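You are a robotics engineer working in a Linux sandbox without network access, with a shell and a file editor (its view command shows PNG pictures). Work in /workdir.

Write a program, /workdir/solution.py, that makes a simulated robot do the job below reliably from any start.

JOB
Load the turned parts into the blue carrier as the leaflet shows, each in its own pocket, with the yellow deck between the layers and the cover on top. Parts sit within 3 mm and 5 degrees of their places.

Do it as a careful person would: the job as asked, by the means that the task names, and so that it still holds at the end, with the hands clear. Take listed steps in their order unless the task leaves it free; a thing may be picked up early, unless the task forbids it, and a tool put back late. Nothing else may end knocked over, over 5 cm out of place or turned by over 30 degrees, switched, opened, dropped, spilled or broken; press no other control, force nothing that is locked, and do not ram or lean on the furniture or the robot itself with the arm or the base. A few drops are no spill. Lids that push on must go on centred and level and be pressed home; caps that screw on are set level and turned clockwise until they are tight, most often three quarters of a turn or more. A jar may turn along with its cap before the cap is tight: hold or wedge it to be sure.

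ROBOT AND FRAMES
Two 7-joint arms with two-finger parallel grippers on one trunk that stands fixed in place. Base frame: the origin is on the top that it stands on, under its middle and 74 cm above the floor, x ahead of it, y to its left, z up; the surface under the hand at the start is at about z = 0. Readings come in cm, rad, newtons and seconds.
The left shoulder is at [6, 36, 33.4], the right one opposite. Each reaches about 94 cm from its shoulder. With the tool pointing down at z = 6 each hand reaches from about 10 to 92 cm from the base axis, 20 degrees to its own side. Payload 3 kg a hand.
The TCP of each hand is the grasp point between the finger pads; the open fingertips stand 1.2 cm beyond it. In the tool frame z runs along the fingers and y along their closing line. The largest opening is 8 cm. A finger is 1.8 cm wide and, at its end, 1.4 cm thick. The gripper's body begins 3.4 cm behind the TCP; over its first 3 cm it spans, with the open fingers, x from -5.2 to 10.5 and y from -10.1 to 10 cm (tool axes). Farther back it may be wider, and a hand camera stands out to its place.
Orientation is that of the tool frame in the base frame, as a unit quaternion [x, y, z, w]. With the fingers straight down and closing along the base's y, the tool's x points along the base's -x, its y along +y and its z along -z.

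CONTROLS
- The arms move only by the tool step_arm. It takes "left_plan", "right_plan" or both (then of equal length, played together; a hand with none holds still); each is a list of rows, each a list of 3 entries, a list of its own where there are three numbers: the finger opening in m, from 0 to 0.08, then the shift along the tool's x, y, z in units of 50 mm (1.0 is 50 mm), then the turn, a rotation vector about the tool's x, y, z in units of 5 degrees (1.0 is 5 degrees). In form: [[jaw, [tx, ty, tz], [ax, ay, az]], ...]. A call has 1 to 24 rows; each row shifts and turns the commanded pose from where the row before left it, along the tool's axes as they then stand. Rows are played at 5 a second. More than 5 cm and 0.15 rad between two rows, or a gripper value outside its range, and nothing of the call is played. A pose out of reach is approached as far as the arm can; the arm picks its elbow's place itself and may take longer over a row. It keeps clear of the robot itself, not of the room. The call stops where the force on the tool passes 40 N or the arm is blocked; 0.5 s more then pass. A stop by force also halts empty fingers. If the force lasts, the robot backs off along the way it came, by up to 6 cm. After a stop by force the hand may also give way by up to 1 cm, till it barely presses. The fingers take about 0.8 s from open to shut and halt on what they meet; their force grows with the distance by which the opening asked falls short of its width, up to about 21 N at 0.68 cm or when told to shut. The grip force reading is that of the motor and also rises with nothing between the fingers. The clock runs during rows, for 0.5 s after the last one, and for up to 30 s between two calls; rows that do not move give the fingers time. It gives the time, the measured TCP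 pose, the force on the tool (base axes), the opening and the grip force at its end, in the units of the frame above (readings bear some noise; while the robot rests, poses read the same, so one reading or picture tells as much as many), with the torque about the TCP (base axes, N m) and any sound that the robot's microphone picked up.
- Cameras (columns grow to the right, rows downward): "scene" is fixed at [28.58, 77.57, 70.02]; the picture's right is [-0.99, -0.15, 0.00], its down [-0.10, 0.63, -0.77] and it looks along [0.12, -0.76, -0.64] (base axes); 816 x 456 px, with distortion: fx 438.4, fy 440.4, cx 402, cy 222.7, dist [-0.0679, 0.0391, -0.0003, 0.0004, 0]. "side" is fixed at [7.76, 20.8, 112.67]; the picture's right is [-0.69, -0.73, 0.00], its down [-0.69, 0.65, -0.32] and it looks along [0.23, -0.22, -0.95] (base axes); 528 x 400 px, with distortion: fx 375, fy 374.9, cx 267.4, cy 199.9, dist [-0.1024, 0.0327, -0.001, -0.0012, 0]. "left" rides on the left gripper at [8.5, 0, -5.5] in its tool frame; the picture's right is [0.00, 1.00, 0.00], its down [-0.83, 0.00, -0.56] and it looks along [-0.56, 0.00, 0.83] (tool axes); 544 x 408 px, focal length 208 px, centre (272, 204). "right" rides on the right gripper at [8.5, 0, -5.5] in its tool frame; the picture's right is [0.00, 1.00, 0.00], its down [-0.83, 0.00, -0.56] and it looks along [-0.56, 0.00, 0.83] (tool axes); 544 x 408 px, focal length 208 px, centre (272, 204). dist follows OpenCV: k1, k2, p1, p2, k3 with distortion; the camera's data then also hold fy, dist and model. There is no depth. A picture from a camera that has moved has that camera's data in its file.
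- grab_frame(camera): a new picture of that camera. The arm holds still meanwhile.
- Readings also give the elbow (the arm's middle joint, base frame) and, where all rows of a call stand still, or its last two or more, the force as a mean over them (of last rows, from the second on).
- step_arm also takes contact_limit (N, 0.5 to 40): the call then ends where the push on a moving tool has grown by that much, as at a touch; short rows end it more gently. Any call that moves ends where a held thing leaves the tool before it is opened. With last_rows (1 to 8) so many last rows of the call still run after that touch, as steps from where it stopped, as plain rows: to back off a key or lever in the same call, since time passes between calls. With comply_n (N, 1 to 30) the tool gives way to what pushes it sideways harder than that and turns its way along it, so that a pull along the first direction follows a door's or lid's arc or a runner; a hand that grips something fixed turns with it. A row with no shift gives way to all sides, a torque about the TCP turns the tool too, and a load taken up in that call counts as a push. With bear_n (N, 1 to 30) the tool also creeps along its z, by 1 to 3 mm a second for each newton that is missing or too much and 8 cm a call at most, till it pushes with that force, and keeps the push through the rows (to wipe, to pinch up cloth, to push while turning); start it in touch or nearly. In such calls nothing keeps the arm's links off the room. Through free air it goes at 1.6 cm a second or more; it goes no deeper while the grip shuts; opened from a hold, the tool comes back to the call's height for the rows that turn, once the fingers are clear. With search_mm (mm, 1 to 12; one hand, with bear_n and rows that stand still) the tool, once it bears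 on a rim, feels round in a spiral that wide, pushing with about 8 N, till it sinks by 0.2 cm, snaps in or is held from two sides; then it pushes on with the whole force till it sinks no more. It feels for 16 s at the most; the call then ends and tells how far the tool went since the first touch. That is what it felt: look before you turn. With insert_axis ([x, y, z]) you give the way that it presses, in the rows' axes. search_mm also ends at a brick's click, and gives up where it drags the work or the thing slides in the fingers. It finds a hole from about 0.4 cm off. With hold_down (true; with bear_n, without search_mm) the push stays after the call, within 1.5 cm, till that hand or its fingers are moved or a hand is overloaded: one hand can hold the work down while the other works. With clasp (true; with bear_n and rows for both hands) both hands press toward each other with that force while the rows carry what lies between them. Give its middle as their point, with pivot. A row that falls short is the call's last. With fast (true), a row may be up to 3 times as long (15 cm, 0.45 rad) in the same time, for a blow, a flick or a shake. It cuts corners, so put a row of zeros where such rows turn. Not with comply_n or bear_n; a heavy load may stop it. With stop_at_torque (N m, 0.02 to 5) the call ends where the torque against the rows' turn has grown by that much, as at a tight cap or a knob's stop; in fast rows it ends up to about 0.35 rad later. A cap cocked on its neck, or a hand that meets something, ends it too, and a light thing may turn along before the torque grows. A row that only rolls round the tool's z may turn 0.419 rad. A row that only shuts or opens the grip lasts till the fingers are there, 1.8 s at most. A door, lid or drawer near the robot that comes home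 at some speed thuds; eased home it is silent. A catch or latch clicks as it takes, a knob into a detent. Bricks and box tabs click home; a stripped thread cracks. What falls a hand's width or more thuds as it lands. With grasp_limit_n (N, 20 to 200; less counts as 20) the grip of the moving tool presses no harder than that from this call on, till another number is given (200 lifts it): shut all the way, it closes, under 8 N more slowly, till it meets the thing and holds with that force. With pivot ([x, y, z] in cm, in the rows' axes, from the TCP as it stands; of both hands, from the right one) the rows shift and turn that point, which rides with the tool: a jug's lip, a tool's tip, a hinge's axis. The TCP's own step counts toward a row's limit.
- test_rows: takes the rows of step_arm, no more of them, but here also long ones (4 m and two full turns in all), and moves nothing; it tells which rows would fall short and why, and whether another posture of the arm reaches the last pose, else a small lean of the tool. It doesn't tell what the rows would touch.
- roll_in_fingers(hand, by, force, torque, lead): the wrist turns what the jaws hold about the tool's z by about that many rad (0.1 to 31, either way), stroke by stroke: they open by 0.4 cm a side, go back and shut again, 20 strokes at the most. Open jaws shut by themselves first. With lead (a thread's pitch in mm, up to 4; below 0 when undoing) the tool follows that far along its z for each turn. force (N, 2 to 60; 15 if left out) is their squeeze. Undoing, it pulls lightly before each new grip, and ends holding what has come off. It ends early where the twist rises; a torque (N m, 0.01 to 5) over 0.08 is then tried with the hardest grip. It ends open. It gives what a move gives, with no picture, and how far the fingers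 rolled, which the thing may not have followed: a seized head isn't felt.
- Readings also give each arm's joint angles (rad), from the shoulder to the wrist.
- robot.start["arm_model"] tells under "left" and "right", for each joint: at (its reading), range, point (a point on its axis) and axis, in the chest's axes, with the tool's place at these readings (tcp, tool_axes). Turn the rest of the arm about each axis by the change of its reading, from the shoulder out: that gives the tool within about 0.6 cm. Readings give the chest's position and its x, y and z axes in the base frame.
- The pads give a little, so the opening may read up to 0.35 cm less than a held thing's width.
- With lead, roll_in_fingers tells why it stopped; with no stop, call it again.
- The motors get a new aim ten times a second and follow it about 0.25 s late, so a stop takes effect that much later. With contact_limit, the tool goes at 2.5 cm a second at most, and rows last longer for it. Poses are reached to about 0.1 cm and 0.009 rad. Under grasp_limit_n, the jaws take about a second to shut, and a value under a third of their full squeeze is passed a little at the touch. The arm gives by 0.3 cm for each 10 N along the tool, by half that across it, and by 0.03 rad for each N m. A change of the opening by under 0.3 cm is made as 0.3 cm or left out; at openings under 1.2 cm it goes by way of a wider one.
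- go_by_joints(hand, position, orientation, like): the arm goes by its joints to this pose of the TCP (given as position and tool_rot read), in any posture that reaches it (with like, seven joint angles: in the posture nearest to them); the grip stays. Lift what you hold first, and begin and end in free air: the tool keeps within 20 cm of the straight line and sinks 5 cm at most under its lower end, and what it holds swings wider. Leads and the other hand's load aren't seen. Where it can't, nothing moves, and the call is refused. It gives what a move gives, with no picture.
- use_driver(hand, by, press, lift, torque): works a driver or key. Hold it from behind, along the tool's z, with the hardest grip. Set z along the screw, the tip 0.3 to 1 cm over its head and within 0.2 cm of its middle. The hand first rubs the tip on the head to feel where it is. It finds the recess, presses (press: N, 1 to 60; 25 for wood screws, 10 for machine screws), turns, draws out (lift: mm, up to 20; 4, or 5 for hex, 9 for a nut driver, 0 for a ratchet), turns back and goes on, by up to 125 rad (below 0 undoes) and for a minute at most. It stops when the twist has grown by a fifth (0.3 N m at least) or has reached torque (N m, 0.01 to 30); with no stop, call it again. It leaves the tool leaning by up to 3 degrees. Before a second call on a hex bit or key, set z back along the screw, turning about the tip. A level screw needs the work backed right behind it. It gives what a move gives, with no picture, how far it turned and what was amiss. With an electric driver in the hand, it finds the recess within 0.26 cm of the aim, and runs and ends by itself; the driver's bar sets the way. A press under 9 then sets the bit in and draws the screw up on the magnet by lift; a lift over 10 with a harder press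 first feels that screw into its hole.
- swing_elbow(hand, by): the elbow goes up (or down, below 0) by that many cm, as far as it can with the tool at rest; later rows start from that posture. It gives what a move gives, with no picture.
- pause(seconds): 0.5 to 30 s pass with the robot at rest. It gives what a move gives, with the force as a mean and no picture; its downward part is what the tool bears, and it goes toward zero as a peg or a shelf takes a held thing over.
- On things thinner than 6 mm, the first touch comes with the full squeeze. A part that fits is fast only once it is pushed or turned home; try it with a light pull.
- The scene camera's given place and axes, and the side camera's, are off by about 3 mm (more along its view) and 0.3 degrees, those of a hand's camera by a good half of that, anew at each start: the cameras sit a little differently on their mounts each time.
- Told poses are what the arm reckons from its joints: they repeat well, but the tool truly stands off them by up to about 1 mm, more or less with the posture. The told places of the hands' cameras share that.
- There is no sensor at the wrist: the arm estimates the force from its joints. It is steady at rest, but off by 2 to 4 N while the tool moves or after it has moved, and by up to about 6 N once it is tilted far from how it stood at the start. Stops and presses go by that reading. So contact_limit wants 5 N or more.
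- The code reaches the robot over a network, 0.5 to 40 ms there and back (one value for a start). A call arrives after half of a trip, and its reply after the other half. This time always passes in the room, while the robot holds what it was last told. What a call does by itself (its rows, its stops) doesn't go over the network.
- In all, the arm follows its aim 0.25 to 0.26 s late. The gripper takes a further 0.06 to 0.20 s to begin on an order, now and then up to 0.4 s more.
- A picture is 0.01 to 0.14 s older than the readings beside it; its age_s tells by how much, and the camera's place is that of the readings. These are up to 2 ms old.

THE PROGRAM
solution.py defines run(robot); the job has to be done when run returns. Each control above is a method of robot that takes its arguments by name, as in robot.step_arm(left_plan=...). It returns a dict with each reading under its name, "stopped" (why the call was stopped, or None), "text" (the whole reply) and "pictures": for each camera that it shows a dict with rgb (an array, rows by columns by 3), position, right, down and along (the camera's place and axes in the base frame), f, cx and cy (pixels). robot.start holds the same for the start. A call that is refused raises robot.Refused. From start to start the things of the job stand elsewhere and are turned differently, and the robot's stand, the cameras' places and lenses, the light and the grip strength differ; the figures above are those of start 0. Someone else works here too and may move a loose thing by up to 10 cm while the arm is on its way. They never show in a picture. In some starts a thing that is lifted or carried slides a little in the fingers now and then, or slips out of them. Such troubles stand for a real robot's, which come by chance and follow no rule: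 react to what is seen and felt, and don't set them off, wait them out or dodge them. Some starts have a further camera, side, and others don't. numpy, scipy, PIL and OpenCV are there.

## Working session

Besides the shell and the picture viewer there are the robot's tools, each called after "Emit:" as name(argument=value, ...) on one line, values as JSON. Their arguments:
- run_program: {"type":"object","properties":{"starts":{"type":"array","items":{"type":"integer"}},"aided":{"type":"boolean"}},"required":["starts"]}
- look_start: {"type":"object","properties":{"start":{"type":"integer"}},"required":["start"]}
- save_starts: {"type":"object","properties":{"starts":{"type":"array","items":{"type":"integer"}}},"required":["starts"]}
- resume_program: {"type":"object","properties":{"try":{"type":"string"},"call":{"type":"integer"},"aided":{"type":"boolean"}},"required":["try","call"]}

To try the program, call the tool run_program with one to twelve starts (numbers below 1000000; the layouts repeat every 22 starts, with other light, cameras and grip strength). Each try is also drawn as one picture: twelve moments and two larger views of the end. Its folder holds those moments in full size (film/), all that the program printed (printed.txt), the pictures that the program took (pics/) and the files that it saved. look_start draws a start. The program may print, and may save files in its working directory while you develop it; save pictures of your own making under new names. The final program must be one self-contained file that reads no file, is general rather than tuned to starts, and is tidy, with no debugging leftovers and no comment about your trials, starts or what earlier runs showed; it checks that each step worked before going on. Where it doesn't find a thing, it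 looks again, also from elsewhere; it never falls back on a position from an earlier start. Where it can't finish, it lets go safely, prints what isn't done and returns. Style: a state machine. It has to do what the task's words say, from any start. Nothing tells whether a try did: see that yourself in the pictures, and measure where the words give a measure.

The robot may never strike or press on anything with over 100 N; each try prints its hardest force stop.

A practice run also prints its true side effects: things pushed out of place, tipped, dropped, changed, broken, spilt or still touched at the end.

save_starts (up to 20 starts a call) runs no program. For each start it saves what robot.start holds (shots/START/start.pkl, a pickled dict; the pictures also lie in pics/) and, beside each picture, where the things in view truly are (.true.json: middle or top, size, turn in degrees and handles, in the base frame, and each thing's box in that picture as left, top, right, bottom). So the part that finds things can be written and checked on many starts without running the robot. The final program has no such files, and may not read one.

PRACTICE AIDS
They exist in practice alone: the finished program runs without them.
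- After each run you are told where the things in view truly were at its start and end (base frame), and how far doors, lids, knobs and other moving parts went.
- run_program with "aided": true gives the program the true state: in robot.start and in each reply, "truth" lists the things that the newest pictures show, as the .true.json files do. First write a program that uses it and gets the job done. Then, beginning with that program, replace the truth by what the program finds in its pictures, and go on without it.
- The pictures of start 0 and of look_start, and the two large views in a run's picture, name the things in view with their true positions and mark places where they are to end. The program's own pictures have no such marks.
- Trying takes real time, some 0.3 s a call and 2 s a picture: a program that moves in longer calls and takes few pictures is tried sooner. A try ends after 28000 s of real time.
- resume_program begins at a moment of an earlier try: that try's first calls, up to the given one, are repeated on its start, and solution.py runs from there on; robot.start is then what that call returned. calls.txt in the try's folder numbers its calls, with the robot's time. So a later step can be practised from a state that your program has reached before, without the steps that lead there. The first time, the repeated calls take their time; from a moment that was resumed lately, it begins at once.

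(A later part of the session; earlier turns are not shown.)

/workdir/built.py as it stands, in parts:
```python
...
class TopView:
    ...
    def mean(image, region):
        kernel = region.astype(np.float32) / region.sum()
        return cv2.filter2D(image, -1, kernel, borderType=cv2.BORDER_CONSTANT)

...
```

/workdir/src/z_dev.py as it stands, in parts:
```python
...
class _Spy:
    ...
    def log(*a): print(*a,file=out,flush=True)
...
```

Emit:
run_program(starts=[110,115,120,121,122,123,124,125,126,127,128,129], aided=true)

```text
start 110: the program ran to its end; ended at 646 s after 478 calls; force stops 1, the hardest at 40 N; side effects: none; picture: runs/015_start110/film.png
truly, at the start (base frame, cm): yellow middle deck middle [49.1, 6.4, 1.8], turned -95.0 degrees; blue carrier cover middle [49.4, -29.1, 1.5], turned -90.0 degrees; large turned spacer middle [42.3, 39.8, 2.5], turned -90.0 degrees; bored bush middle [41.1, 29.3, 1.8], turned -33.0 degrees; large turned spacer middle [13.3, 18.6, 2.5], turned -15.0 degrees; stepped spigot middle [36.9, 11.4, 1.8], turned 93.0 degrees; large turned spacer middle [22.0, 14.7, 2.5], turned -145.0 degrees; bored bush middle [16.0, -47.2, 1.8], turned 37.0 degrees; large turned spacer middle [50.4, -49.7, 2.5], turned -170.0 degrees; bored bush middle [52.4, 29.9, 1.8], turned -154.0 degrees; large turned spacer middle [26.8, -35.4, 2.5], turned 152.0 degrees; stepped spigot middle [8.4, -20.5, 1.8], turned 153.0 degrees; large turned spacer middle [34.4, -57.7, 2.5], turned -87.0 degrees; bored bush middle [29.5, -45.1, 1.8], turned -15.0 degrees; leaflet middle [69.5, -1.5, 13.3], turned -90.0 degrees; ear defenders middle [66.0, 44.0, 4.1], turned -70.0 degrees
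truly, at the end (base frame, cm): yellow middle deck middle [31.5, -10.0, 8.1], turned -90.0 degrees; blue carrier cover middle [31.6, -9.9, 12.0], turned -90.0 degrees; large turned spacer middle [27.5, -10.0, 3.6], turned -157.0 degrees; bored bush middle [35.4, -17.3, 8.5], turned -108.0 degrees; large turned spacer middle [27.5, -2.7, 3.6], turned -22.0 degrees; stepped spigot middle [35.5, -9.9, 8.5], turned 39.0 degrees; large turned spacer middle [35.5, -2.7, 3.6], turned -167.0 degrees; bored bush middle [27.5, -2.7, 8.5], turned 142.0 degrees; large turned spacer middle [35.5, -9.9, 3.6], turned -155.0 degrees; bored bush middle [27.5, -17.2, 8.5], turned 56.0 degrees; large turned spacer middle [27.5, -17.3, 3.6], turned -125.0 degrees; stepped spigot middle [27.5, -9.9, 8.5], turned 107.0 degrees; large turned spacer middle [35.5, -17.1, 3.6], turned -72.0 degrees; bored bush middle [35.6, -2.9, 8.5], turned 8.0 degrees
The carrier is loaded and covered.
clock 646 real 712 cpu 51 calls 478 pics 99 surveys 0
{'step_arm': 302, 'go_by_joints': 97, 'pause': 124, 'grab_frame': 105} 11:05:54

start 115: the program ran to its end; ended at 789 s after 541 calls; force stops 0; side effects: none; picture: runs/015_start115/film.png
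truly, at the start (base frame, cm): yellow middle deck middle [49.1, 13.9, 1.8], turned -96.0 degrees; blue carrier cover middle [49.3, -27.0, 1.5], turned -94.0 degrees; large turned spacer middle [10.9, -1.6, 2.5], turned -114.0 degrees; bored bush middle [22.8, 23.0, 1.8], turned 14.0 degrees; large turned spacer middle [29.2, 39.2, 2.5], turned 33.0 degrees; stepped spigot middle [35.7, 13.8, 1.8], turned 69.0 degrees; large turned spacer middle [13.8, 21.0, 2.5], turned -50.0 degrees; bored bush middle [32.1, -41.1, 1.8], turned 92.0 degrees; large turned spacer middle [31.8, -31.1, 2.5], turned 153.0 degrees; bored bush middle [32.2, 23.0, 1.8], turned 47.0 degrees; large turned spacer middle [12.8, -16.6, 2.5], turned -24.0 degrees; stepped spigot middle [21.0, -26.9, 1.8], turned -4.0 degrees; large turned spacer middle [35.2, -57.7, 2.5], turned -117.0 degrees; bored bush middle [17.3, -49.3, 1.8], turned -83.0 degrees; leaflet middle [69.7, -15.8, 13.3], turned -88.0 degrees; ear defenders middle [66.0, 44.0, 4.1], turned -70.0 degrees
truly, at the end (base frame, cm): yellow middle deck middle [31.5, -10.0, 8.1], turned -90.0 degrees; blue carrier cover middle [49.3, -27.0, 1.5], turned -94.0 degrees; large turned spacer middle [35.4, -2.8, 3.6], turned -151.0 degrees; bored bush middle [27.5, -2.8, 8.5], turned -62.0 degrees; large turned spacer middle [27.5, -17.2, 3.6], turned 78.0 degrees; stepped spigot middle [35.5, -10.1, 8.5], turned 17.0 degrees; large turned spacer middle [27.6, -2.8, 3.6], turned -94.0 degrees; bored bush middle [35.4, -17.4, 8.5], turned -167.0 degrees; large turned spacer middle [35.5, -17.2, 3.6], turned -86.0 degrees; bored bush middle [35.5, -2.8, 8.5], turned 10.0 degrees; large turned spacer middle [27.4, -10.0, 3.6], turned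 -18.0 degrees; stepped spigot middle [21.0, -26.9, 1.8], turned -4.0 degrees; bored bush middle [27.4, -17.1, 8.5], turned 104.0 degrees
Not done. Not seen in the carrier: spigot, cover
clock 789 real 912 cpu 106 calls 541 pics 119 surveys 4
{'step_arm': 292, 'go_by_joints': 264, 'pause': 89, 'grab_frame': 93} 11:09:39

start 120: the program ran to its end; ended at 734 s after 504 calls; force stops 0; side effects: none; picture: runs/015_start120/film.png
truly, at the start (base frame, cm): yellow middle deck middle [48.5, 5.8, 1.8], turned -90.0 degrees; blue carrier cover middle [49.6, -28.9, 1.5], turned -92.0 degrees; large turned spacer middle [36.1, 24.4, 2.5], turned 21.0 degrees; bored bush middle [19.9, 22.1, 1.8], turned -146.0 degrees; large turned spacer middle [39.8, 33.9, 2.5], turned 110.0 degrees; stepped spigot middle [22.5, 14.2, 1.8], turned 20.0 degrees; large turned spacer middle [47.2, 29.2, 2.5], turned -80.0 degrees; bored bush middle [35.4, -61.3, 1.8], turned 67.0 degrees; large turned spacer middle [26.2, -37.6, 2.5], turned 26.0 degrees; bored bush middle [29.3, 9.6, 1.8], turned 119.0 degrees; large turned spacer middle [46.9, -57.9, 2.5], turned -87.0 degrees; stepped spigot middle [50.5, -48.7, 1.8], turned 4.0 degrees; large turned spacer middle [35.7, -47.0, 2.5], turned 59.0 degrees; bored bush middle [18.5, -41.6, 1.8], turned -34.0 degrees; leaflet middle [69.8, -16.8, 13.3], turned -93.0 degrees; ear defenders middle [66.0, 44.0, 4.1], turned -70.0 degrees
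truly, at the end (base frame, cm): yellow middle deck middle [31.1, -9.9, 8.1], turned -92.0 degrees; blue carrier cover middle [31.0, -9.9, 12.0], turned -92.0 degrees; large turned spacer middle [35.1, -10.1, 3.6], turned 64.0 degrees; bored bush middle [27.4, -2.5, 8.5], turned 165.0 degrees; large turned spacer middle [26.8, -16.9, 3.6], turned 135.0 degrees; stepped spigot middle [35.1, -10.0, 8.5], turned -131.0 degrees; large turned spacer middle [27.1, -9.9, 3.6], turned 174.0 degrees; bored bush middle [35.4, -2.7, 8.5], turned -92.0 degrees; large turned spacer middle [34.9, -17.3, 3.6], turned 131.0 degrees; bored bush middle [35.0, -17.2, 8.5], turned 130.0 degrees; large turned spacer middle [35.3, -2.8, 3.6], turned 61.0 degrees; stepped spigot middle [27.2, -9.7, 8.5], turned -163.0 degrees; large turned spacer middle [27.3, -2.5, 3.6], turned -146.0 degrees; bored bush middle [27.0, -16.9, 8.5], turned 123.0 degrees
The carrier is loaded and covered.
clock 734 real 888 cpu 63 calls 503 pics 105 surveys 0
{'step_arm': 433, 'go_by_joints': 127, 'pause': 69, 'grab_frame': 144} 11:08:26

start 121: the program ran to its end; ended at 744 s after 534 calls; force stops 0; side effects: none; picture: runs/015_start121/film.png
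truly, at the start (base frame, cm): yellow middle deck middle [49.5, -3.5, 1.8], turned -86.0 degrees; blue carrier cover middle [49.7, -34.2, 1.5], turned 84.0 degrees; large turned spacer middle [38.5, 18.0, 2.5], turned -21.0 degrees; bored bush middle [20.1, 8.6, 1.8], turned 33.0 degrees; large turned spacer middle [11.3, -7.1, 2.5], turned -77.0 degrees; stepped spigot middle [46.6, 27.0, 1.8], turned -154.0 degrees; large turned spacer middle [10.5, 13.7, 2.5], turned 11.0 degrees; bored bush middle [15.6, -22.8, 1.8], turned 47.0 degrees; large turned spacer middle [51.3, -55.3, 2.5], turned 163.0 degrees; bored bush middle [29.7, 2.9, 1.8], turned -26.0 degrees; large turned spacer middle [23.1, -67.8, 2.5], turned -135.0 degrees; stepped spigot middle [8.4, -55.4, 1.8], turned -88.0 degrees; large turned spacer middle [33.5, -69.9, 2.5], turned 42.0 degrees; bored bush middle [29.2, -42.5, 1.8], turned -100.0 degrees; leaflet middle [69.8, -13.3, 13.3], turned -90.0 degrees; blue carrier base middle [31.5, -20.0, 6.1], turned -90.0 degrees
truly, at the end (base frame, cm): yellow middle deck middle [31.5, -20.1, 8.1], turned -90.0 degrees; blue carrier cover middle [31.5, -20.1, 12.0], turned 90.0 degrees; large turned spacer middle [35.6, -20.1, 3.6], turned -95.0 degrees; bored bush middle [35.6, -12.8, 8.5], turned 33.0 degrees; large turned spacer middle [27.6, -27.2, 3.6], turned -32.0 degrees; stepped spigot middle [35.6, -20.1, 8.5], turned -177.0 degrees; bored bush middle [27.6, -12.8, 8.5], turned 32.0 degrees; large turned spacer middle [35.4, -12.7, 3.6], turned -24.0 degrees; bored bush middle [35.5, -27.3, 8.5], turned -56.0 degrees; large turned spacer middle [27.5, -12.9, 3.6], turned -23.0 degrees; stepped spigot middle [27.4, -20.0, 8.5],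 turned 167.0 degrees; large turned spacer middle [35.5, -27.3, 3.6], turned 27.0 degrees; bored bush middle [27.6, -27.2, 8.5], turned 11.0 degrees; brass pusher star middle [30.3, 100.0, 0.7], turned -90.0 degrees; tee handle hex key middle [41.5, 107.5, 6.7], turned -90.0 degrees
The carrier is loaded and covered.
clock 744 real 842 cpu 71 calls 534 pics 110 surveys 0
{'step_arm': 352, 'go_by_joints': 187, 'pause': 78, 'grab_frame': 97} 11:07:42

start 122: the program ran to its end; ended at 717 s after 516 calls; force stops 0; side effects: none; picture: runs/015_start122/film.png
truly, at the start (base frame, cm): yellow middle deck middle [50.3, 26.9, 1.8], turned -90.0 degrees; blue carrier cover middle [49.8, -7.9, 1.5], turned -93.0 degrees; large turned spacer middle [14.4, 12.6, 2.5], turned -124.0 degrees; bored bush middle [38.5, 42.9, 1.8], turned 146.0 degrees; large turned spacer middle [30.1, 60.9, 2.5], turned 114.0 degrees; stepped spigot middle [26.6, 41.5, 1.8], turned -120.0 degrees; large turned spacer middle [38.0, 34.4, 2.5], turned 86.0 degrees; bored bush middle [34.5, -18.7, 1.8], turned -74.0 degrees; large turned spacer middle [26.9, -10.1, 2.5], turned 58.0 degrees; bored bush middle [33.5, 49.9, 1.8], turned -19.0 degrees; large turned spacer middle [24.4, -42.1, 2.5], turned 61.0 degrees; stepped spigot middle [19.2, -18.9, 1.8], turned -178.0 degrees; large turned spacer middle [10.3, -14.8, 2.5], turned -169.0 degrees; bored bush middle [12.4, 3.7, 1.8], turned 175.0 degrees; leaflet middle [70.0, 15.2, 13.3], turned -87.0 degrees; blue carrier base middle [31.5, 10.0, 6.1], turned -90.0 degrees
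truly, at the end (base frame, cm): yellow middle deck middle [31.5, 9.9, 8.1], turned -90.0 degrees; blue carrier cover middle [31.5, 10.0, 12.0], turned -90.0 degrees; bored bush middle [27.5, 17.0, 8.5], turned 61.0 degrees; large turned spacer middle [35.5, 2.7, 3.6], turned -97.0 degrees; stepped spigot middle [27.6, 9.9, 8.5], turned 0.0 degrees; large turned spacer middle [27.4, 9.9, 3.6], turned -79.0 degrees; large turned spacer middle [35.5, 9.9, 3.6], turned 96.0 degrees; bored bush middle [27.6, 2.7, 8.5], turned 175.0 degrees; large turned spacer middle [27.5, 2.8, 3.6], turned 166.0 degrees; stepped spigot middle [35.6, 9.9, 8.5], turned -57.0 degrees; large turned spacer middle [35.5, 17.1, 3.6], turned 63.0 degrees; bored bush middle [35.6, 17.0, 8.5], turned -140.0 degrees
The carrier is loaded and covered.
clock 717 real 801 cpu 48 calls 516 pics 106 surveys 0
{'step_arm': 381, 'go_by_joints': 164, 'pause': 75, 'grab_frame': 90} 11:06:56

start 123: the program ran to its end; ended at 703 s after 499 calls; force stops 0; side effects: none; picture: runs/015_start123/film.png
truly, at the start (base frame, cm): yellow middle deck middle [50.4, 27.6, 1.8], turned -87.0 degrees; blue carrier cover middle [50.4, -6.8, 1.5], turned -97.0 degrees; large turned spacer middle [17.4, 45.3, 2.5], turned 67.0 degrees; bored bush middle [23.0, 59.7, 1.8], turned 46.0 degrees; large turned spacer middle [30.3, 46.1, 2.5], turned 118.0 degrees; stepped spigot middle [13.6, 12.4, 1.8], turned 90.0 degrees; large turned spacer middle [46.0, 49.2, 2.5], turned 64.0 degrees; bored bush middle [27.1, -9.3, 1.8], turned 162.0 degrees; large turned spacer middle [46.7, -37.5, 2.5], turned 128.0 degrees; bored bush middle [32.2, 36.4, 1.8], turned -129.0 degrees; large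 turned spacer middle [16.3, -1.4, 2.5], turned -138.0 degrees; stepped spigot middle [19.9, 10.1, 1.8], turned 3.0 degrees; large turned spacer middle [35.4, -30.8, 2.5], turned 122.0 degrees; bored bush middle [23.4, -18.5, 1.8], turned 67.0 degrees; leaflet middle [71.5, 12.5, 13.3], turned -89.0 degrees; ear defenders middle [66.0, 64.0, 4.1], turned -70.0 degrees
truly, at the end (base frame, cm): yellow middle deck middle [31.6, 9.9, 8.1], turned -90.0 degrees; blue carrier cover middle [31.5, 10.0, 12.0], turned -90.0 degrees; large turned spacer middle [35.6, 17.3, 3.6], turned 29.0 degrees; bored bush middle [35.7, 17.1, 8.5], turned -8.0 degrees; large turned spacer middle [27.6, 2.7, 3.6], turned -43.0 degrees; stepped spigot middle [27.6, 10.0, 8.5], turned 45.0 degrees; large turned spacer middle [35.5, 10.0, 3.6], turned 20.0 degrees; bored bush middle [27.6, 17.1, 8.5], turned -168.0 degrees; large turned spacer middle [27.6, 10.0, 3.6], turned -37.0 degrees; bored bush middle [27.5, 2.7, 8.5], turned 28.0 degrees; large turned spacer middle [35.5, 2.7, 3.6], turned -175.0 degrees; stepped spigot middle [35.6, 10.0, 8.5], turned -5.0 degrees; large turned spacer middle [27.6, 17.2, 3.6], turned -178.0 degrees; bored bush middle [35.5, 2.6, 8.5], turned 75.0 degrees
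The carrier is loaded and covered.
clock 703 real 828 cpu 80 calls 499 pics 105 surveys 0
{'step_arm': 389, 'go_by_joints': 115, 'pause': 79, 'grab_frame': 93} 11:07:47

start 124: the program ran to its end; ended at 723 s after 520 calls; force stops 0; side effects: none; picture: runs/015_start124/film.png
truly, at the start (base frame, cm): yellow middle deck middle [48.9, 25.6, 1.8], turned -95.0 degrees; blue carrier cover middle [48.3, -5.4, 1.5], turned -89.0 degrees; large turned spacer middle [12.0, 20.8, 2.5], turned 51.0 degrees; bored bush middle [34.8, 35.6, 1.8], turned 150.0 degrees; large turned spacer middle [24.8, 42.2, 2.5], turned 20.0 degrees; stepped spigot middle [14.2, 9.2, 1.8], turned 132.0 degrees; large turned spacer middle [20.6, 57.2, 2.5], turned -166.0 degrees; bored bush middle [18.5, -0.1, 1.8], turned 98.0 degrees; large turned spacer middle [32.8, -22.1, 2.5], turned -9.0 degrees; bored bush middle [45.3, 56.8, 1.8], turned 54.0 degrees; large turned spacer middle [32.8, -14.7, 2.5], turned -81.0 degrees; stepped spigot middle [17.0, -26.5, 1.8], turned -2.0 degrees; large turned spacer middle [15.7, -18.4, 2.5], turned -153.0 degrees; bored bush middle [39.3, -44.2, 1.8], turned 52.0 degrees; leaflet middle [70.3, 2.9, 13.3], turned -89.0 degrees; blue carrier base middle [31.5, 10.0, 6.1], turned -90.0 degrees
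truly, at the end (base frame, cm): yellow middle deck middle [31.5, 10.0, 8.1], turned -90.0 degrees; blue carrier cover middle [31.5, 10.1, 12.0], turned -90.0 degrees; large turned spacer middle [27.6, 17.3, 3.6], turned 21.0 degrees; bored bush middle [27.4, 2.8, 8.5], turned -61.0 degrees; large turned spacer middle [27.5, 2.7, 3.6], turned -137.0 degrees; stepped spigot middle [27.5, 10.0, 8.5], turned -176.0 degrees; large turned spacer middle [35.5, 17.2, 3.6], turned 51.0 degrees; bored bush middle [35.6, 17.1, 8.5], turned -68.0 degrees; large turned spacer middle [35.5, 2.8, 3.6], turned 89.0 degrees; bored bush middle [35.5, 2.7, 8.5], turned -86.0 degrees; large turned spacer middle [35.5, 9.9, 3.6], turned -66.0 degrees; stepped spigot middle [35.5, 10.0, 8.5], turned 42.0 degrees; large turned spacer middle [27.5, 9.9, 3.6], turned 177.0 degrees; bored bush middle [27.6, 17.2, 8.5], turned -173.0 degrees
The carrier is loaded and covered.
clock 723 real 781 cpu 61 calls 520 pics 110 surveys 0
{'step_arm': 292, 'go_by_joints': 162, 'pause': 68, 'grab_frame': 147} 11:07:33

start 125: the program ran to its end; ended at 635 s after 459 calls; force stops 0; side effects: none; picture: runs/015_start125/film.png
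truly, at the start (base frame, cm): yellow middle deck middle [50.1, 5.7, 1.8], turned -93.0 degrees; blue carrier cover middle [50.2, -24.7, 1.5], turned -91.0 degrees; large turned spacer middle [37.3, 16.9, 2.5], turned -13.0 degrees; bored bush middle [45.9, 27.7, 1.8], turned 15.0 degrees; large turned spacer middle [15.5, 20.5, 2.5], turned -18.0 degrees; stepped spigot middle [18.1, 10.9, 1.8], turned 121.0 degrees; large turned spacer middle [29.2, 29.3, 2.5], turned -164.0 degrees; bored bush middle [25.2, -57.0, 1.8], turned 56.0 degrees; large turned spacer middle [14.1, -12.7, 2.5], turned 10.0 degrees; bored bush middle [29.4, 16.8, 1.8], turned -124.0 degrees; large turned spacer middle [31.1, -30.3, 2.5], turned 104.0 degrees; stepped spigot middle [19.6, -44.3, 1.8], turned -30.0 degrees; large turned spacer middle [40.7, -47.9, 2.5], turned 167.0 degrees; bored bush middle [10.4, -21.6, 1.8], turned -47.0 degrees; leaflet middle [70.7, -13.2, 13.3], turned -89.0 degrees; ear defenders middle [66.0, 44.0, 4.1], turned -70.0 degrees
truly, at the end (base frame, cm): yellow middle deck middle [31.5, -10.0, 8.1], turned -90.0 degrees; blue carrier cover middle [31.5, -9.9, 12.0], turned -90.0 degrees; large turned spacer middle [27.5, -10.1, 3.6], turned -27.0 degrees; bored bush middle [27.6, -17.2, 8.5], turned -135.0 degrees; large turned spacer middle [35.5, -2.7, 3.6], turned -4.0 degrees; stepped spigot middle [35.6, -9.9, 8.5], turned 34.0 degrees; large turned spacer middle [27.6, -2.8, 3.6], turned 121.0 degrees; bored bush middle [27.4, -2.8, 8.5], turned -78.0 degrees; large turned spacer middle [27.5, -17.3, 3.6], turned -34.0 degrees; bored bush middle [35.5, -2.6, 8.5], turned -167.0 degrees; large turned spacer middle [35.5, -17.2, 3.6], turned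 -121.0 degrees; stepped spigot middle [27.4, -10.0, 8.5], turned 172.0 degrees; large turned spacer middle [35.6, -10.0, 3.6], turned -169.0 degrees; bored bush middle [35.6, -17.1, 8.5], turned -115.0 degrees
The carrier is loaded and covered.
clock 635 real 748 cpu 61 calls 459 pics 96 surveys 0
{'step_arm': 358, 'go_by_joints': 113, 'pause': 65, 'grab_frame': 92} 11:06:54

start 126: the program ran to its end; ended at 677 s after 464 calls; force stops 0; side effects: none; picture: runs/015_start126/film.png
truly, at the start (base frame, cm): yellow middle deck middle [50.1, 8.6, 1.8], turned -91.0 degrees; blue carrier cover middle [49.5, -27.5, 1.5], turned -90.0 degrees; large turned spacer middle [49.1, 38.8, 2.5], turned -36.0 degrees; bored bush middle [10.9, 17.0, 1.8], turned -145.0 degrees; large turned spacer middle [26.7, 27.9, 2.5], turned -98.0 degrees; stepped spigot middle [46.2, 28.3, 1.8], turned -159.0 degrees; large turned spacer middle [31.3, 14.3, 2.5], turned 179.0 degrees; bored bush middle [10.7, -53.0, 1.8], turned 66.0 degrees; large turned spacer middle [51.0, -51.9, 2.5], turned 141.0 degrees; bored bush middle [12.6, 4.9, 1.8], turned -179.0 degrees; large turned spacer middle [34.5, -30.7, 2.5], turned 95.0 degrees; stepped spigot middle [22.9, -38.5, 1.8], turned -111.0 degrees; large turned spacer middle [41.2, -49.5, 2.5], turned -108.0 degrees; bored bush middle [28.9, -60.3, 1.8], turned 97.0 degrees; leaflet middle [69.4, -7.2, 13.3], turned -88.0 degrees; ear defenders middle [66.0, 44.0, 4.1], turned -70.0 degrees
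truly, at the end (base frame, cm): yellow middle deck middle [31.5, -10.0, 8.1], turned -90.0 degrees; blue carrier cover middle [31.5, -10.0, 12.0], turned -90.0 degrees; large turned spacer middle [27.5, -10.1, 3.6], turned -134.0 degrees; bored bush middle [27.5, -2.8, 8.5], turned -167.0 degrees; large turned spacer middle [27.6, -2.9, 3.6], turned -159.0 degrees; stepped spigot middle [27.6, -10.0, 8.5], turned 142.0 degrees; large turned spacer middle [27.5, -17.3, 3.6], turned 111.0 degrees; bored bush middle [35.6, -17.2, 8.5], turned -159.0 degrees; large turned spacer middle [35.4, -10.1, 3.6], turned -113.0 degrees; bored bush middle [27.5, -17.2, 8.5], turned -132.0 degrees; large turned spacer middle [35.4, -17.2, 3.6], turned -145.0 degrees; stepped spigot middle [35.6, -10.0, 8.5], turned -52.0 degrees; large turned spacer middle [35.5, -2.8, 3.6], turned -3.0 degrees; bored bush middle [35.6, -2.8, 8.5], turned -131.0 degrees
The carrier is loaded and covered.
clock 677 real 798 cpu 50 calls 464 pics 96 surveys 0
{'step_arm': 395, 'go_by_joints': 148, 'pause': 78, 'grab_frame': 79} 11:07:45

start 127: the program ran to its end; ended at 723 s after 485 calls; force stops 0; side effects: none; picture: runs/015_start127/film.png
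truly, at the start (base frame, cm): yellow middle deck middle [48.8, -3.1, 1.8], turned -90.0 degrees; blue carrier cover middle [49.4, -36.3, 1.5], turned -86.0 degrees; large turned spacer middle [24.1, 11.2, 2.5], turned -133.0 degrees; bored bush middle [15.9, 19.4, 1.8], turned -63.0 degrees; large turned spacer middle [20.7, -0.3, 2.5], turned -131.0 degrees; stepped spigot middle [20.7, -7.1, 1.8], turned 98.0 degrees; large turned spacer middle [44.3, 29.4, 2.5], turned 98.0 degrees; bored bush middle [22.0, -56.2, 1.8], turned 22.0 degrees; large turned spacer middle [41.5, -62.4, 2.5], turned 113.0 degrees; bored bush middle [30.0, 0.5, 1.8], turned 46.0 degrees; large turned spacer middle [28.3, -63.7, 2.5], turned 178.0 degrees; stepped spigot middle [14.3, -45.1, 1.8], turned 90.0 degrees; large turned spacer middle [29.0, -44.7, 2.5], turned 126.0 degrees; bored bush middle [14.6, -50.8, 1.8], turned -105.0 degrees; ear defenders middle [66.0, 34.0, 4.1], turned -70.0 degrees; leaflet middle [69.0, -19.2, 13.3], turned -91.0 degrees
truly, at the end (base frame, cm): yellow middle deck middle [31.4, -19.8, 8.1], turned -90.0 degrees; blue carrier cover middle [31.4, -19.8, 12.0], turned 90.0 degrees; large turned spacer middle [35.5, -27.1, 3.6], turned -43.0 degrees; bored bush middle [27.4, -12.5, 8.5], turned -41.0 degrees; large turned spacer middle [27.4, -19.9, 3.6], turned 154.0 degrees; stepped spigot middle [35.4, -19.9, 8.5], turned 91.0 degrees; large turned spacer middle [35.4, -19.9, 3.6], turned 30.0 degrees; bored bush middle [35.5, -12.7, 8.5], turned 82.0 degrees; large turned spacer middle [35.4, -12.7, 3.6], turned -165.0 degrees; bored bush middle [35.5, -27.1, 8.5], turned 45.0 degrees; large turned spacer middle [27.5, -12.6, 3.6],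 turned -137.0 degrees; stepped spigot middle [27.4, -19.8, 8.5], turned -150.0 degrees; large turned spacer middle [27.4, -27.0, 3.6], turned -167.0 degrees; bored bush middle [27.5, -26.9, 8.5], turned 67.0 degrees; brass pusher star middle [30.3, 100.0, 0.7], turned -90.0 degrees; tee handle hex key middle [41.5, 107.5, 6.7], turned -90.0 degrees
The carrier is loaded and covered.
clock 723 real 856 cpu 85 calls 485 pics 99 surveys 0
{'step_arm': 357, 'go_by_joints': 153, 'pause': 64, 'grab_frame': 133} 11:08:25

start 128: the program ran to its end; ended at 653 s after 469 calls; force stops 0; side effects: none; picture: runs/015_start128/film.png
truly, at the start (base frame, cm): yellow middle deck middle [49.7, 43.2, 1.8], turned -90.0 degrees; blue carrier cover middle [48.2, 4.4, 1.5], turned -91.0 degrees; large turned spacer middle [22.2, 40.6, 2.5], turned -157.0 degrees; bored bush middle [33.1, 68.1, 1.8], turned 1.0 degrees; large turned spacer middle [26.2, 50.6, 2.5], turned 113.0 degrees; stepped spigot middle [20.4, 66.1, 1.8], turned -31.0 degrees; large turned spacer middle [36.2, 45.7, 2.5], turned -105.0 degrees; bored bush middle [12.2, -19.5, 1.8], turned -62.0 degrees; large turned spacer middle [27.1, -0.9, 2.5], turned 175.0 degrees; bored bush middle [35.6, 60.5, 1.8], turned 17.0 degrees; stepped spigot middle [31.3, -25.5, 1.8], turned 54.0 degrees; large turned spacer middle [46.1, -17.4, 2.5], turned -146.0 degrees; bored bush middle [15.5, -11.4, 1.8], turned -153.0 degrees; leaflet middle [69.8, 20.4, 13.3], turned -93.0 degrees; blue carrier base middle [31.5, 20.0, 6.1], turned -90.0 degrees; ear defenders middle [66.0, 74.0, 4.1], turned -70.0 degrees
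truly, at the end (base frame, cm): yellow middle deck middle [31.6, 19.9, 8.1], turned -90.0 degrees; blue carrier cover middle [31.5, 19.9, 12.0], turned -90.0 degrees; large turned spacer middle [27.6, 27.2, 3.6], turned 106.0 degrees; bored bush middle [35.6, 12.7, 8.5], turned 151.0 degrees; large turned spacer middle [27.6, 19.9, 3.6], turned 38.0 degrees; stepped spigot middle [27.6, 19.9, 8.5], turned -113.0 degrees; large turned spacer middle [27.5, 12.8, 3.6], turned -67.0 degrees; bored bush middle [27.6, 27.1, 8.5], turned -100.0 degrees; large turned spacer middle [35.5, 27.2, 3.6], turned -27.0 degrees; bored bush middle [27.6, 12.7, 8.5], turned 33.0 degrees; stepped spigot middle [35.6, 19.9, 8.5], turned 167.0 degrees; large turned spacer middle [35.5, 19.9, 3.6], turned 139.0 degrees
The carrier is loaded and covered.
clock 653 real 734 cpu 45 calls 469 pics 96 surveys 0
{'step_arm': 331, 'go_by_joints': 112, 'pause': 125, 'grab_frame': 77} 11:06:20

start 129: the program ran to its end; ended at 759 s after 518 calls; force stops 0; side effects: none; picture: runs/015_start129/film.png
truly, at the start (base frame, cm): yellow middle deck middle [49.8, 6.1, 1.8], turned -94.0 degrees; blue carrier cover middle [49.4, -29.1, 1.5], turned -93.0 degrees; large turned spacer middle [9.9, 1.4, 2.5], turned 23.0 degrees; bored bush middle [48.1, 27.1, 1.8], turned -170.0 degrees; large turned spacer middle [20.5, 32.6, 2.5], turned 65.0 degrees; stepped spigot middle [29.9, 28.0, 1.8], turned 149.0 degrees; large turned spacer middle [34.1, 12.8, 2.5], turned 22.0 degrees; bored bush middle [10.2, -50.5, 1.8], turned -154.0 degrees; large turned spacer middle [34.3, -38.7, 2.5], turned -115.0 degrees; bored bush middle [22.6, 18.8, 1.8], turned -136.0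 degrees; large turned spacer middle [18.0, -10.3, 2.5], turned -118.0 degrees; stepped spigot middle [14.1, -25.5, 1.8], turned -104.0 degrees; large turned spacer middle [40.7, -48.0, 2.5], turned -7.0 degrees; bored bush middle [36.7, -29.7, 1.8], turned -157.0 degrees; leaflet middle [70.4, -6.9, 13.3], turned -94.0 degrees; ear defenders middle [66.0, 44.0, 4.1], turned -70.0 degrees
truly, at the end (base frame, cm): yellow middle deck middle [31.6, -10.0, 8.1], turned -90.0 degrees; blue carrier cover middle [31.6, -10.0, 12.0], turned -90.0 degrees; bored bush middle [27.6, -17.3, 8.5], turned 115.0 degrees; large turned spacer middle [35.5, -2.9, 3.6], turned -145.0 degrees; stepped spigot middle [35.6, -10.0, 8.5], turned 148.0 degrees; large turned spacer middle [27.6, -17.3, 3.6], turned 7.0 degrees; large turned spacer middle [27.5, -2.9, 3.6], turned 155.0 degrees; bored bush middle [35.6, -2.8, 8.5], turned -150.0 degrees; large turned spacer middle [27.5, -10.1, 3.6], turned -100.0 degrees; stepped spigot middle [27.6, -10.1, 8.5], turned 128.0 degrees; large turned spacer middle [35.5, -10.0, 3.6], turned 82.0 degrees; bored bush middle [35.6, -17.2, 8.5], turned -68.0 degrees
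The carrier is loaded and covered.
clock 759 real 877 cpu 92 calls 518 pics 106 surveys 0
{'step_arm': 411, 'go_by_joints': 124, 'pause': 82, 'grab_frame': 95} 11:08:17
```

```bash
cd /workdir && python an.py 015 6 2 | cut -c1-330
```

```text
== 015_start110 inserts 14 searches 0 setdowns 3 bad 0 things ['15']
== 015_start115 inserts 12 searches 2 setdowns 1 bad 0 things ['15', '15', '15', '15', '15', '15']
  GRASP t=55 call 39 pic 9 -> LOST | stop step_arm [] stopped in row 5 (left hand): the held thing left the tool; the commanded pose is now the measured one | width 2.84 in_hand [0.02 0. 3.81]
  LOST t=64 call 46 pic 10 -> SEARCH | 
  SEARCH t=65 call 47 pic 10 -> CHOOSE | 15 cover(49.3,-26.8) deck(49.3,13.9) carrier(31.6,-10.0) spigot(35.6,13.9) spacer(35.2,-57.7) spacer(29.3,39.2) spacer(10.8,-
  GRASP t=444 call 309 pic 65 -> LOST | stop step_arm [] stopped in row 1 (right hand): the held thing left the tool; the commanded pose is now the measured one | width 0.0 in_hand [-0.07 0. 2.84]
  LOST t=452 call 316 pic 66 -> SEARCH | 
  SEARCH t=453 call 317 pic 66 -> CHOOSE | 15 cover(49.3,-26.8) deck*(31.5,-9.9) carrier(31.5,-9.9) spigot*(35.5,-9.9) spacer*(35.5,-9.9) spacer*(27.5,-17.1) spacer*(35
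== 015_start120 inserts 14 searches 7 setdowns 2 bad 2 things ['15']
  SET_DOWN t=251 call 172 pic 35 -> LOST | stop go_by_joints [] stopped (right hand): the held thing left the tool; the commanded pose is now the measured one | swing right [49.51 -62.47 19.] False miss [-18.05 19.74 0.18] [0.58 0.39 -67.89] w 0.95 F [-3.1, -1.5, -1.2]
  LOST t=253 call 173 pic 35 -> SEARCH | 
  SEARCH t=254 call 174 pic 35 -> CHOOSE | 15 cover(49.6,-28.9) deck(48.6,5.8) carrier(30.9,-9.9) spigot(50.6,-48.6) spacer*(27.1,-2.6) spacer*(35.1,-2.8) spacer*(34.9,
  GRASP t=480 call 331 pic 70 -> LOST | stop step_arm [] stopped in row 1 (right hand): the held thing left the tool; the commanded pose is now the measured one | width 0.0 in_hand [0.58 0. 2.89]
  LOST t=488 call 338 pic 71 -> SEARCH | 
  SEARCH t=488 call 339 pic 71 -> CHOOSE | 15 cover(49.6,-28.9) deck*(31.1,-9.8) carrier(31.1,-9.8) spigot*(27.1,-9.7) spacer*(27.3,-2.5) spacer*(35.3,-2.7) spacer*(35.
== 015_start121 inserts 14 searches 3 setdowns 3 bad 0 things ['15', '15']
  CHOOSE t=653 call 459 pic 91 -> SURVEY | 
== 015_start122 inserts 14 searches 6 setdowns 2 bad 0 things ['15']
  GRASP t=412 call 286 pic 58 -> LOST | stop step_arm [] stopped in row 3 (left hand): the held thing left the tool; the commanded pose is now the measured one | width 0.0 in_hand [-0.04 0. 3.7]
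  LOST t=420 call 292 pic 59 -> SEARCH | 
  SEARCH t=420 call 293 pic 59 -> CHOOSE | 15 cover(49.7,-8.0) deck*(31.5,10.0) carrier(31.5,10.0) spacer*(35.5,2.8) spacer*(27.5,10.0) spacer*(27.6,17.2) spacer*(27.5,
  GRASP t=472 call 333 pic 68 -> LOST | stop step_arm [] stopped in row 5 (left hand): the held thing left the tool; the commanded pose is now the measured one | width 0.63 in_hand [0.08 0. 2.87]
  LOST t=482 call 340 pic 69 -> SEARCH | 
  SEARCH t=483 call 341 pic 69 -> CHOOSE | 15 cover(49.7,-8.0) deck*(31.4,10.0) carrier(31.4,10.1) spacer*(35.3,2.8) spacer*(27.4,10.1) spacer*(27.4,17.3) spacer*(27.3,
== 015_start123 inserts 14 searches 2 setdowns 2 bad 3 things ['15']
  SURVEY t=2 call 2 pic 0 -> SEARCH | fallen spigot [19.61 10.43 0.74] [0.2 -0.27 0.94] te [0.07 -0.16 0.64] tilt 0 | 15 cover(50.4,-6.7) deck(50.4,27.7) carrier(31.5,10.0) spacer(17.5,45.5) spacer(30.3,46.3) spacer(46.1,49.2) spacer(35.5,-30.
  SEARCH t=40 call 32 pic 8 -> CHOOSE | 15 cover(50.4,-6.7) deck(50.4,27.7) carrier(31.5,10.0) spacer(17.5,45.5) spacer(30.3,46.3) spacer(46.1,49.2) spacer(35.5,-30.
  GRASP t=225 call 151 pic 32 -> APPROACH | feel left [30.3 46.2 3.89] True miss [0.02 -0.02 0.01] [-0.13 0.08 -0.05] w 6.56 F [0.9, 1.4, 1.8] | fit#33 spacer 48 0 0.00 BAD d [0.17 -0.15 0.] [-0. 0. 0.] te [4.47 3.55 0.] tilt 0
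  APPROACH t=232 call 156 pic 33 -> SEARCH | fit#34 spacer 48 0 0.00 BAD d [-0.04 0.19 0.] [-0. -0. -0.] te [4.26 3.9 0.] tilt 0 | fit#34 spacer 48 0 0.00 BAD d [-0.78 -0.85 -0.] [0. -0. 0.] te [3.52 2.85 0.] tilt 0
  SEARCH t=235 call 160 pic 34 -> CHOOSE | 15 cover(50.4,-6.7) deck(50.4,27.7) carrier(31.6,10.0) spacer(17.5,45.5) spacer*(35.6,10.0) spacer*(27.6,17.2) spacer*(35.6,2
== 015_start124 inserts 14 searches 0 setdowns 2 bad 3 things ['15', '15']
  GRASP t=363 call 252 pic 53 -> APPROACH | feel left [45.25 56.91 2.8] True miss [-0.03 -0.02 0.03] [-0.24 -0.27 0.26] w 5.78 F [-0.8, -0.8, 1.2] | fit#54 bush 48 0 0.00 BAD d [0.03 -0.04 -0.] [0. 0. 0.] te [2.48 6.87 -0.01] tilt 0
  APPROACH t=370 call 257 pic 54 -> SEARCH | fit#55 bush 48 0 0.00 BAD d [0. 0. 0.] [0. 0. 0.] te [2.45 6.91 -0.01] tilt 0 | fit#55 bush 48 0 0.00 BAD d [0. 0. 0.] [0. 0. 0.] te [2.45 6.91 -0.01] tilt 0
  SEARCH t=373 call 261 pic 55 -> SURVEY | 14 cover(48.4,-5.4) carrier(31.5,9.9) spacer*(27.5,17.1) spacer*(27.5,9.9) spacer*(35.5,17.1) spacer*(35.5,2.7) spacer*(27.5,
== 015_start125 inserts 14 searches 0 setdowns 2 bad 0 things ['15']
== 015_start126 inserts 14 searches 4 setdowns 2 bad 0 things ['15']
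== 015_start127 inserts 14 searches 1 setdowns 3 bad 1 things ['15']
== 015_start128 inserts 14 searches 6 setdowns 2 bad 0 things ['15']
== 015_start129 inserts 14 searches 3 setdowns 3 bad 4 things ['15']
  GRASP t=54 call 39 pic 9 -> APPROACH | feel left [17.99 -10.29 3.81] True miss [0. 0.05 -0.04] [-0.11 0.04 0.05] w 6.61 F [0.0, 2.0, 1.7] | fit#10 spacer 48 0 0.00 BAD d [-0.16 -0.03 0.] [-0. -0. -0.] te [6.02 6.08 0.01] tilt 0
  APPROACH t=60 call 44 pic 10 -> SEARCH | fit#11 spacer 48 0 0.00 BAD d [0. 0. 0.] [0. 0. 0.] te [6.18 6.11 0.01] tilt 0 | fit#11 spacer 48 0 0.00 BAD d [1.72 -0.02 0.01] [-0. 0. 0.02] te [7.9 6.09 0.02] tilt 0
  SEARCH t=63 call 48 pic 11 -> CHOOSE | 15 cover(49.4,-29.1) deck(49.8,6.0) carrier(31.6,-10.1) spigot(30.0,27.9) spacer(34.4,-38.7) spacer(34.2,12.8) spacer(40.7,-4
  GRASP t=366 call 245 pic 51 -> CHOOSE | 
```

```bash
cd /workdir && cat > bias.py <<'E'
import glob,sys,numpy as np
np.set_printoptions(precision=2,suppress=True,linewidth=200)
R={}
for f in sorted(glob.glob(f'runs/{sys.argv[1]}*/log.txt')):
    for l in open(f):
        if l.startswith('   bias'):
            w=l.split(); v=np.array(w[4:],float); p=float(w[3])
            if np.isnan(v).any() or abs(v).max()>1: continue
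            R.setdefault((w[2],'p0' if abs(p)<5 else 'p+' if p>0 else 'p-'),[]).append(np.r_[v,v[:3]-v[3:]])
for k in sorted(R): a=np.array(R[k]); print(k,len(a),'mean',a.mean(0),'sd',a.std(0))
E
python bias.py 015; grep -n -B12 -A6 "stop.*force\|passes 40\|40 N" runs/015_start110/log.txt | cut -c1-220 | head -50
```

```text
('bush', 'p+') 18 mean [ 0.06 -0.02 -0.01 -0.05 -0.02 -0.02  0.11  0.    0.01] sd [0.05 0.07 0.05 0.08 0.08 0.04 0.08 0.04 0.07]
('bush', 'p-') 2 mean [ 0.08  0.04 -0.02 -0.08  0.05  0.01  0.16 -0.01 -0.03] sd [0.07 0.02 0.04 0.03 0.15 0.03 0.03 0.14 0.01]
('bush', 'p0') 28 mean [ 0.08  0.01 -0.01 -0.04  0.01  0.    0.12 -0.   -0.02] sd [0.09 0.06 0.03 0.07 0.06 0.04 0.09 0.05 0.06]
('cover', 'p+') 3 mean [-0.01 -0.06 -0.02 -0.03 -0.03 -0.06  0.02 -0.03  0.04] sd [0.1  0.04 0.01 0.09 0.07 0.05 0.01 0.06 0.06]
('cover', 'p-') 1 mean [ 0.14  0.2  -0.04  0.07  0.15 -0.02  0.07  0.05 -0.02] sd [0. 0. 0. 0. 0. 0. 0. 0. 0.]
('cover', 'p0') 7 mean [ 0.   -0.01  0.    0.03  0.03 -0.05 -0.02 -0.04  0.06] sd [0.03 0.06 0.03 0.03 0.05 0.03 0.04 0.05 0.03]
('deck', 'p+') 1 mean [-0.01 -0.03 -0.08  0.01 -0.06 -0.11 -0.02  0.03  0.03] sd [0. 0. 0. 0. 0. 0. 0. 0. 0.]
('deck', 'p0') 11 mean [-0.03 -0.02  0.01 -0.01 -0.   -0.06 -0.03 -0.02  0.07] sd [0.04 0.04 0.05 0.05 0.03 0.04 0.04 0.04 0.03]
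('spacer', 'p+') 16 mean [ 0.06 -0.02  0.   -0.01 -0.   -0.02  0.07 -0.02  0.02] sd [0.06 0.07 0.04 0.06 0.07 0.04 0.07 0.04 0.05]
('spacer', 'p-') 6 mean [ 0.07 -0.   -0.01  0.01  0.01 -0.01  0.06 -0.01  0.01] sd [0.07 0.05 0.03 0.03 0.06 0.04 0.05 0.03 0.05]
('spacer', 'p0') 50 mean [ 0.08  0.01 -0.01 -0.02  0.02 -0.01  0.1  -0.01 -0.01] sd [0.08 0.06 0.04 0.06 0.07 0.03 0.09 0.05 0.04]
('spigot', 'p+') 5 mean [ 0.01 -0.04 -0.01 -0.03  0.02 -0.03  0.04 -0.06  0.01] sd [0.06 0.04 0.03 0.03 0.03 0.05 0.05 0.05 0.03]
('spigot', 'p-') 1 mean [ 0.02 -0.04  0.01  0.01  0.06 -0.02  0.01 -0.1   0.03] sd [0. 0. 0. 0. 0. 0. 0. 0. 0.]
('spigot', 'p0') 17 mean [ 0.01  0.   -0.01 -0.02  0.02 -0.01  0.04 -0.01  0.01] sd [0.1  0.07 0.04 0.07 0.08 0.04 0.07 0.04 0.06]
11-   width 4.73 in_hand [-0.04  0.    3.79]
12-CARRY t=59 call 45 pic 10
13-   held#11 spacer d [ 0.01  0.   -0.  ] [0. 0. 0.] true-err [-0.05  0.12 -0.05] tilt 0
14-   fit#11 carrier 162 161 0.99  d [ 0.04  0.13 -0.07] [0.13 0.05 0.06] true-err [-0.01  0.09  0.  ] tilt 0
15-  > left spacer [27.46 -9.97  4.96] yaw -83 pitch -0 cost 0.3 [ 2.64 17.13] [ 1.13  0.09 -0.    2.36  0.01  0.69 -0.32] cpu 0.4
16-ALIGN t=63 call 48 pic 11
17-   feel left [27.49 -9.86  7.19] True miss [ 0.04 -0.05  0.02] [-0.15  0.    0.16] w 4.73 F [0.0, -1.0, -0.4]
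18-   held#12 spacer d [ 0.02  0.   -0.  ] [0. 0. 0.] true-err [0.03 0.06 0.  ] tilt 0
19-   fit#12 carrier 111 108 0.97  d [ 0.03  0.   -0.01] [ 0.11  0.05 -0.02] true-err [ 0.02  0.08 -0.01] tilt 0
20-   bias left spacer -0 0.06 0.04 0.0 0.08 0.03 -0.01
21-INSERT t=70 call 51 pic 12
22-   feel left [27.51 -9.87  6.29] True miss [ 0.   -0.01 -0.04] [ 0.15 -0.1   0.08] w 4.73 F [-0.1, -0.1, -0.6]
23:   stop step_arm ['contact_limit'] stopped in row 6 (left hand): the force on the tool changed by as much as was asked; the commanded pose now li
24-   feel left [27.51 -9.87  4.49] False miss [ 0.   -0.04  0.39] [-0.02 -0.11 -0.08] w 4.73 F [-0.1, -1.2, -1.3]
25-RELEASE t=73 call 53 pic 12
26-   fit#13 carrier 190 190 1.00  d [-0.02  0.01 -0.03] [ 0.03 -0.01  0.05] true-err [-0.    0.09 -0.04] tilt 0
27-   fit#13 spacer 48 45 0.94  d [-0.04  0.11  0.  ] [0. 0. 0.] true-err [-0.04  0.21 -0.03] tilt 0
28-CHOOSE t=78 call 58 pic 13
29-  > right spacer [ 50.35 -49.65   3.8 ] yaw 30 pitch 0 cost 1.2 [ 3.01 17.89] [-0.3  -0.02 -0.    2.5   0.    0.65 -0.82] cpu 1.4
--
35-   width 4.77 in_hand [0.07 0.   3.87]
36-CARRY t=100 call 72 pic 15
37-   held#16 spacer d [-0.01  0.01  0.  ] [0. 0. 0.] true-err [-0.02 -0.09 -0.04] tilt 0
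38-   fit#16 carrier 164 157 0.96  d [-0.06 -0.16  0.03] [-0.17 -0.03  0.03] true-err [-0.06 -0.05 -0.01] tilt 0
39-  > right spacer [35.54 -9.86  4.92] yaw 45 pitch -0 cost 3.0 [ 2.38 13.68] [ 0.73 -0.21 -0.    2.73  0.01  0.62 -0.07] cpu 0.6
40-ALIGN t=105 call 75 pic 16
41-   feel right [ 35.49 -10.01   7.25] True miss [0.05 0.07 0.01] [0.06 0.12 0.  ] w 4.77 F [-1.7, 1.2, -0.8]
42-   held#17 spacer d [-0.01  0.01  0.  ] [0. 0. 0.] true-err [-0.05 -0.08 -0.01] tilt 0
43-   fit#17 carrier 118 111 0.94  d [0.02 0.02 0.01] [-0.1   0.   -0.07] true-err [-0.04 -0.02  0.  ] tilt 0
44-   bias right spacer 0 0.09 -0.02 -0.01 0.04 0.01 0.0
45-INSERT t=111 call 78 pic 17
46-   feel right [ 35.52 -10.     6.36] True miss [-0.01  0.03 -0.  ] [ 0.16  0.12 -0.  ] w 4.77 F [-0.9, 0.9, -1.2]
47:   stop step_arm ['contact_limit'] stopped in row 6 (right hand): the force on the tool changed by as much as was asked; the commanded pose now l
48-   feel right [ 35.52 -10.     4.56] False miss [-0.01  0.01  0.38] [ 0.08 -0.29 -0.  ] w 4.77 F [0.2, 0.3, -0.9]
49-RELEASE t=114 call 80 pic 17
50-   fit#18 carrier 159 153 0.96  d [-0.    0.01 -0.02] [-0.04 -0.01  0.04] true-err [-0.04 -0.01 -0.02] tilt 0
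51-   fit#18 spacer 48 44 0.92  d [-0.06 -0.    0.  ] [ 0.  0. -0.] true-err [-0.11 -0.12 -0.02] tilt 0
52-CHOOSE t=118 call 85 pic 18
53-  > right spacer [21.97 14.89  3.8 ] yaw -255 pitch 0 cost 0.1 [ 2.55 11.61] [ 1.27  0.16 -0.    2.27  0.    0.71 -0.57] cpu 1.2
--
59-   width 4.77 in_hand [0.09 0.   3.89]
60-CARRY t=132 call 96 pic 20
61-   held#21 spacer d [-0.07  0.01 -0.  ] [0. 0. 0.] true-err [-0.08 -0.12  0.01] tilt 0
62-   fit#21 carrier 99 98 0.99  d [-0.03 -0.01  0.02] [-0.04 -0.03 -0.02] true-err [-0.08 -0.02  0.01] tilt 0
63-  > right spacer [35.45 -2.73  4.96] yaw 83 pitch -0 cost 3.5 [ 1.39 13.01] [ 0.85 -0.07  0.    2.57 -0.    0.64 -0.59] cpu 0.6
64-ALIGN t=135 call 99 pic 21
65-   feel right [35.49 -2.75  7.28] True miss [-0.04  0.02  0.06] [ 0.12 -0.01 -0.  ] w 4.77 F [-0.4, -0.4, -1.0]
66-   held#22 spacer d [-0.  0. -0.] [0. 0. 0.] true-err [-0.02 -0.1  -0.03] tilt 0
67-   fit#22 carrier 71 67 0.94  d [ 0.   -0.01 -0.  ] [-0.06 -0.06 -0.02] true-err [-0.08 -0.02  0.  ] tilt 0
68-   bias right spacer -0 0.1 0.01 -0.03 0.03 0.08 0.0
```

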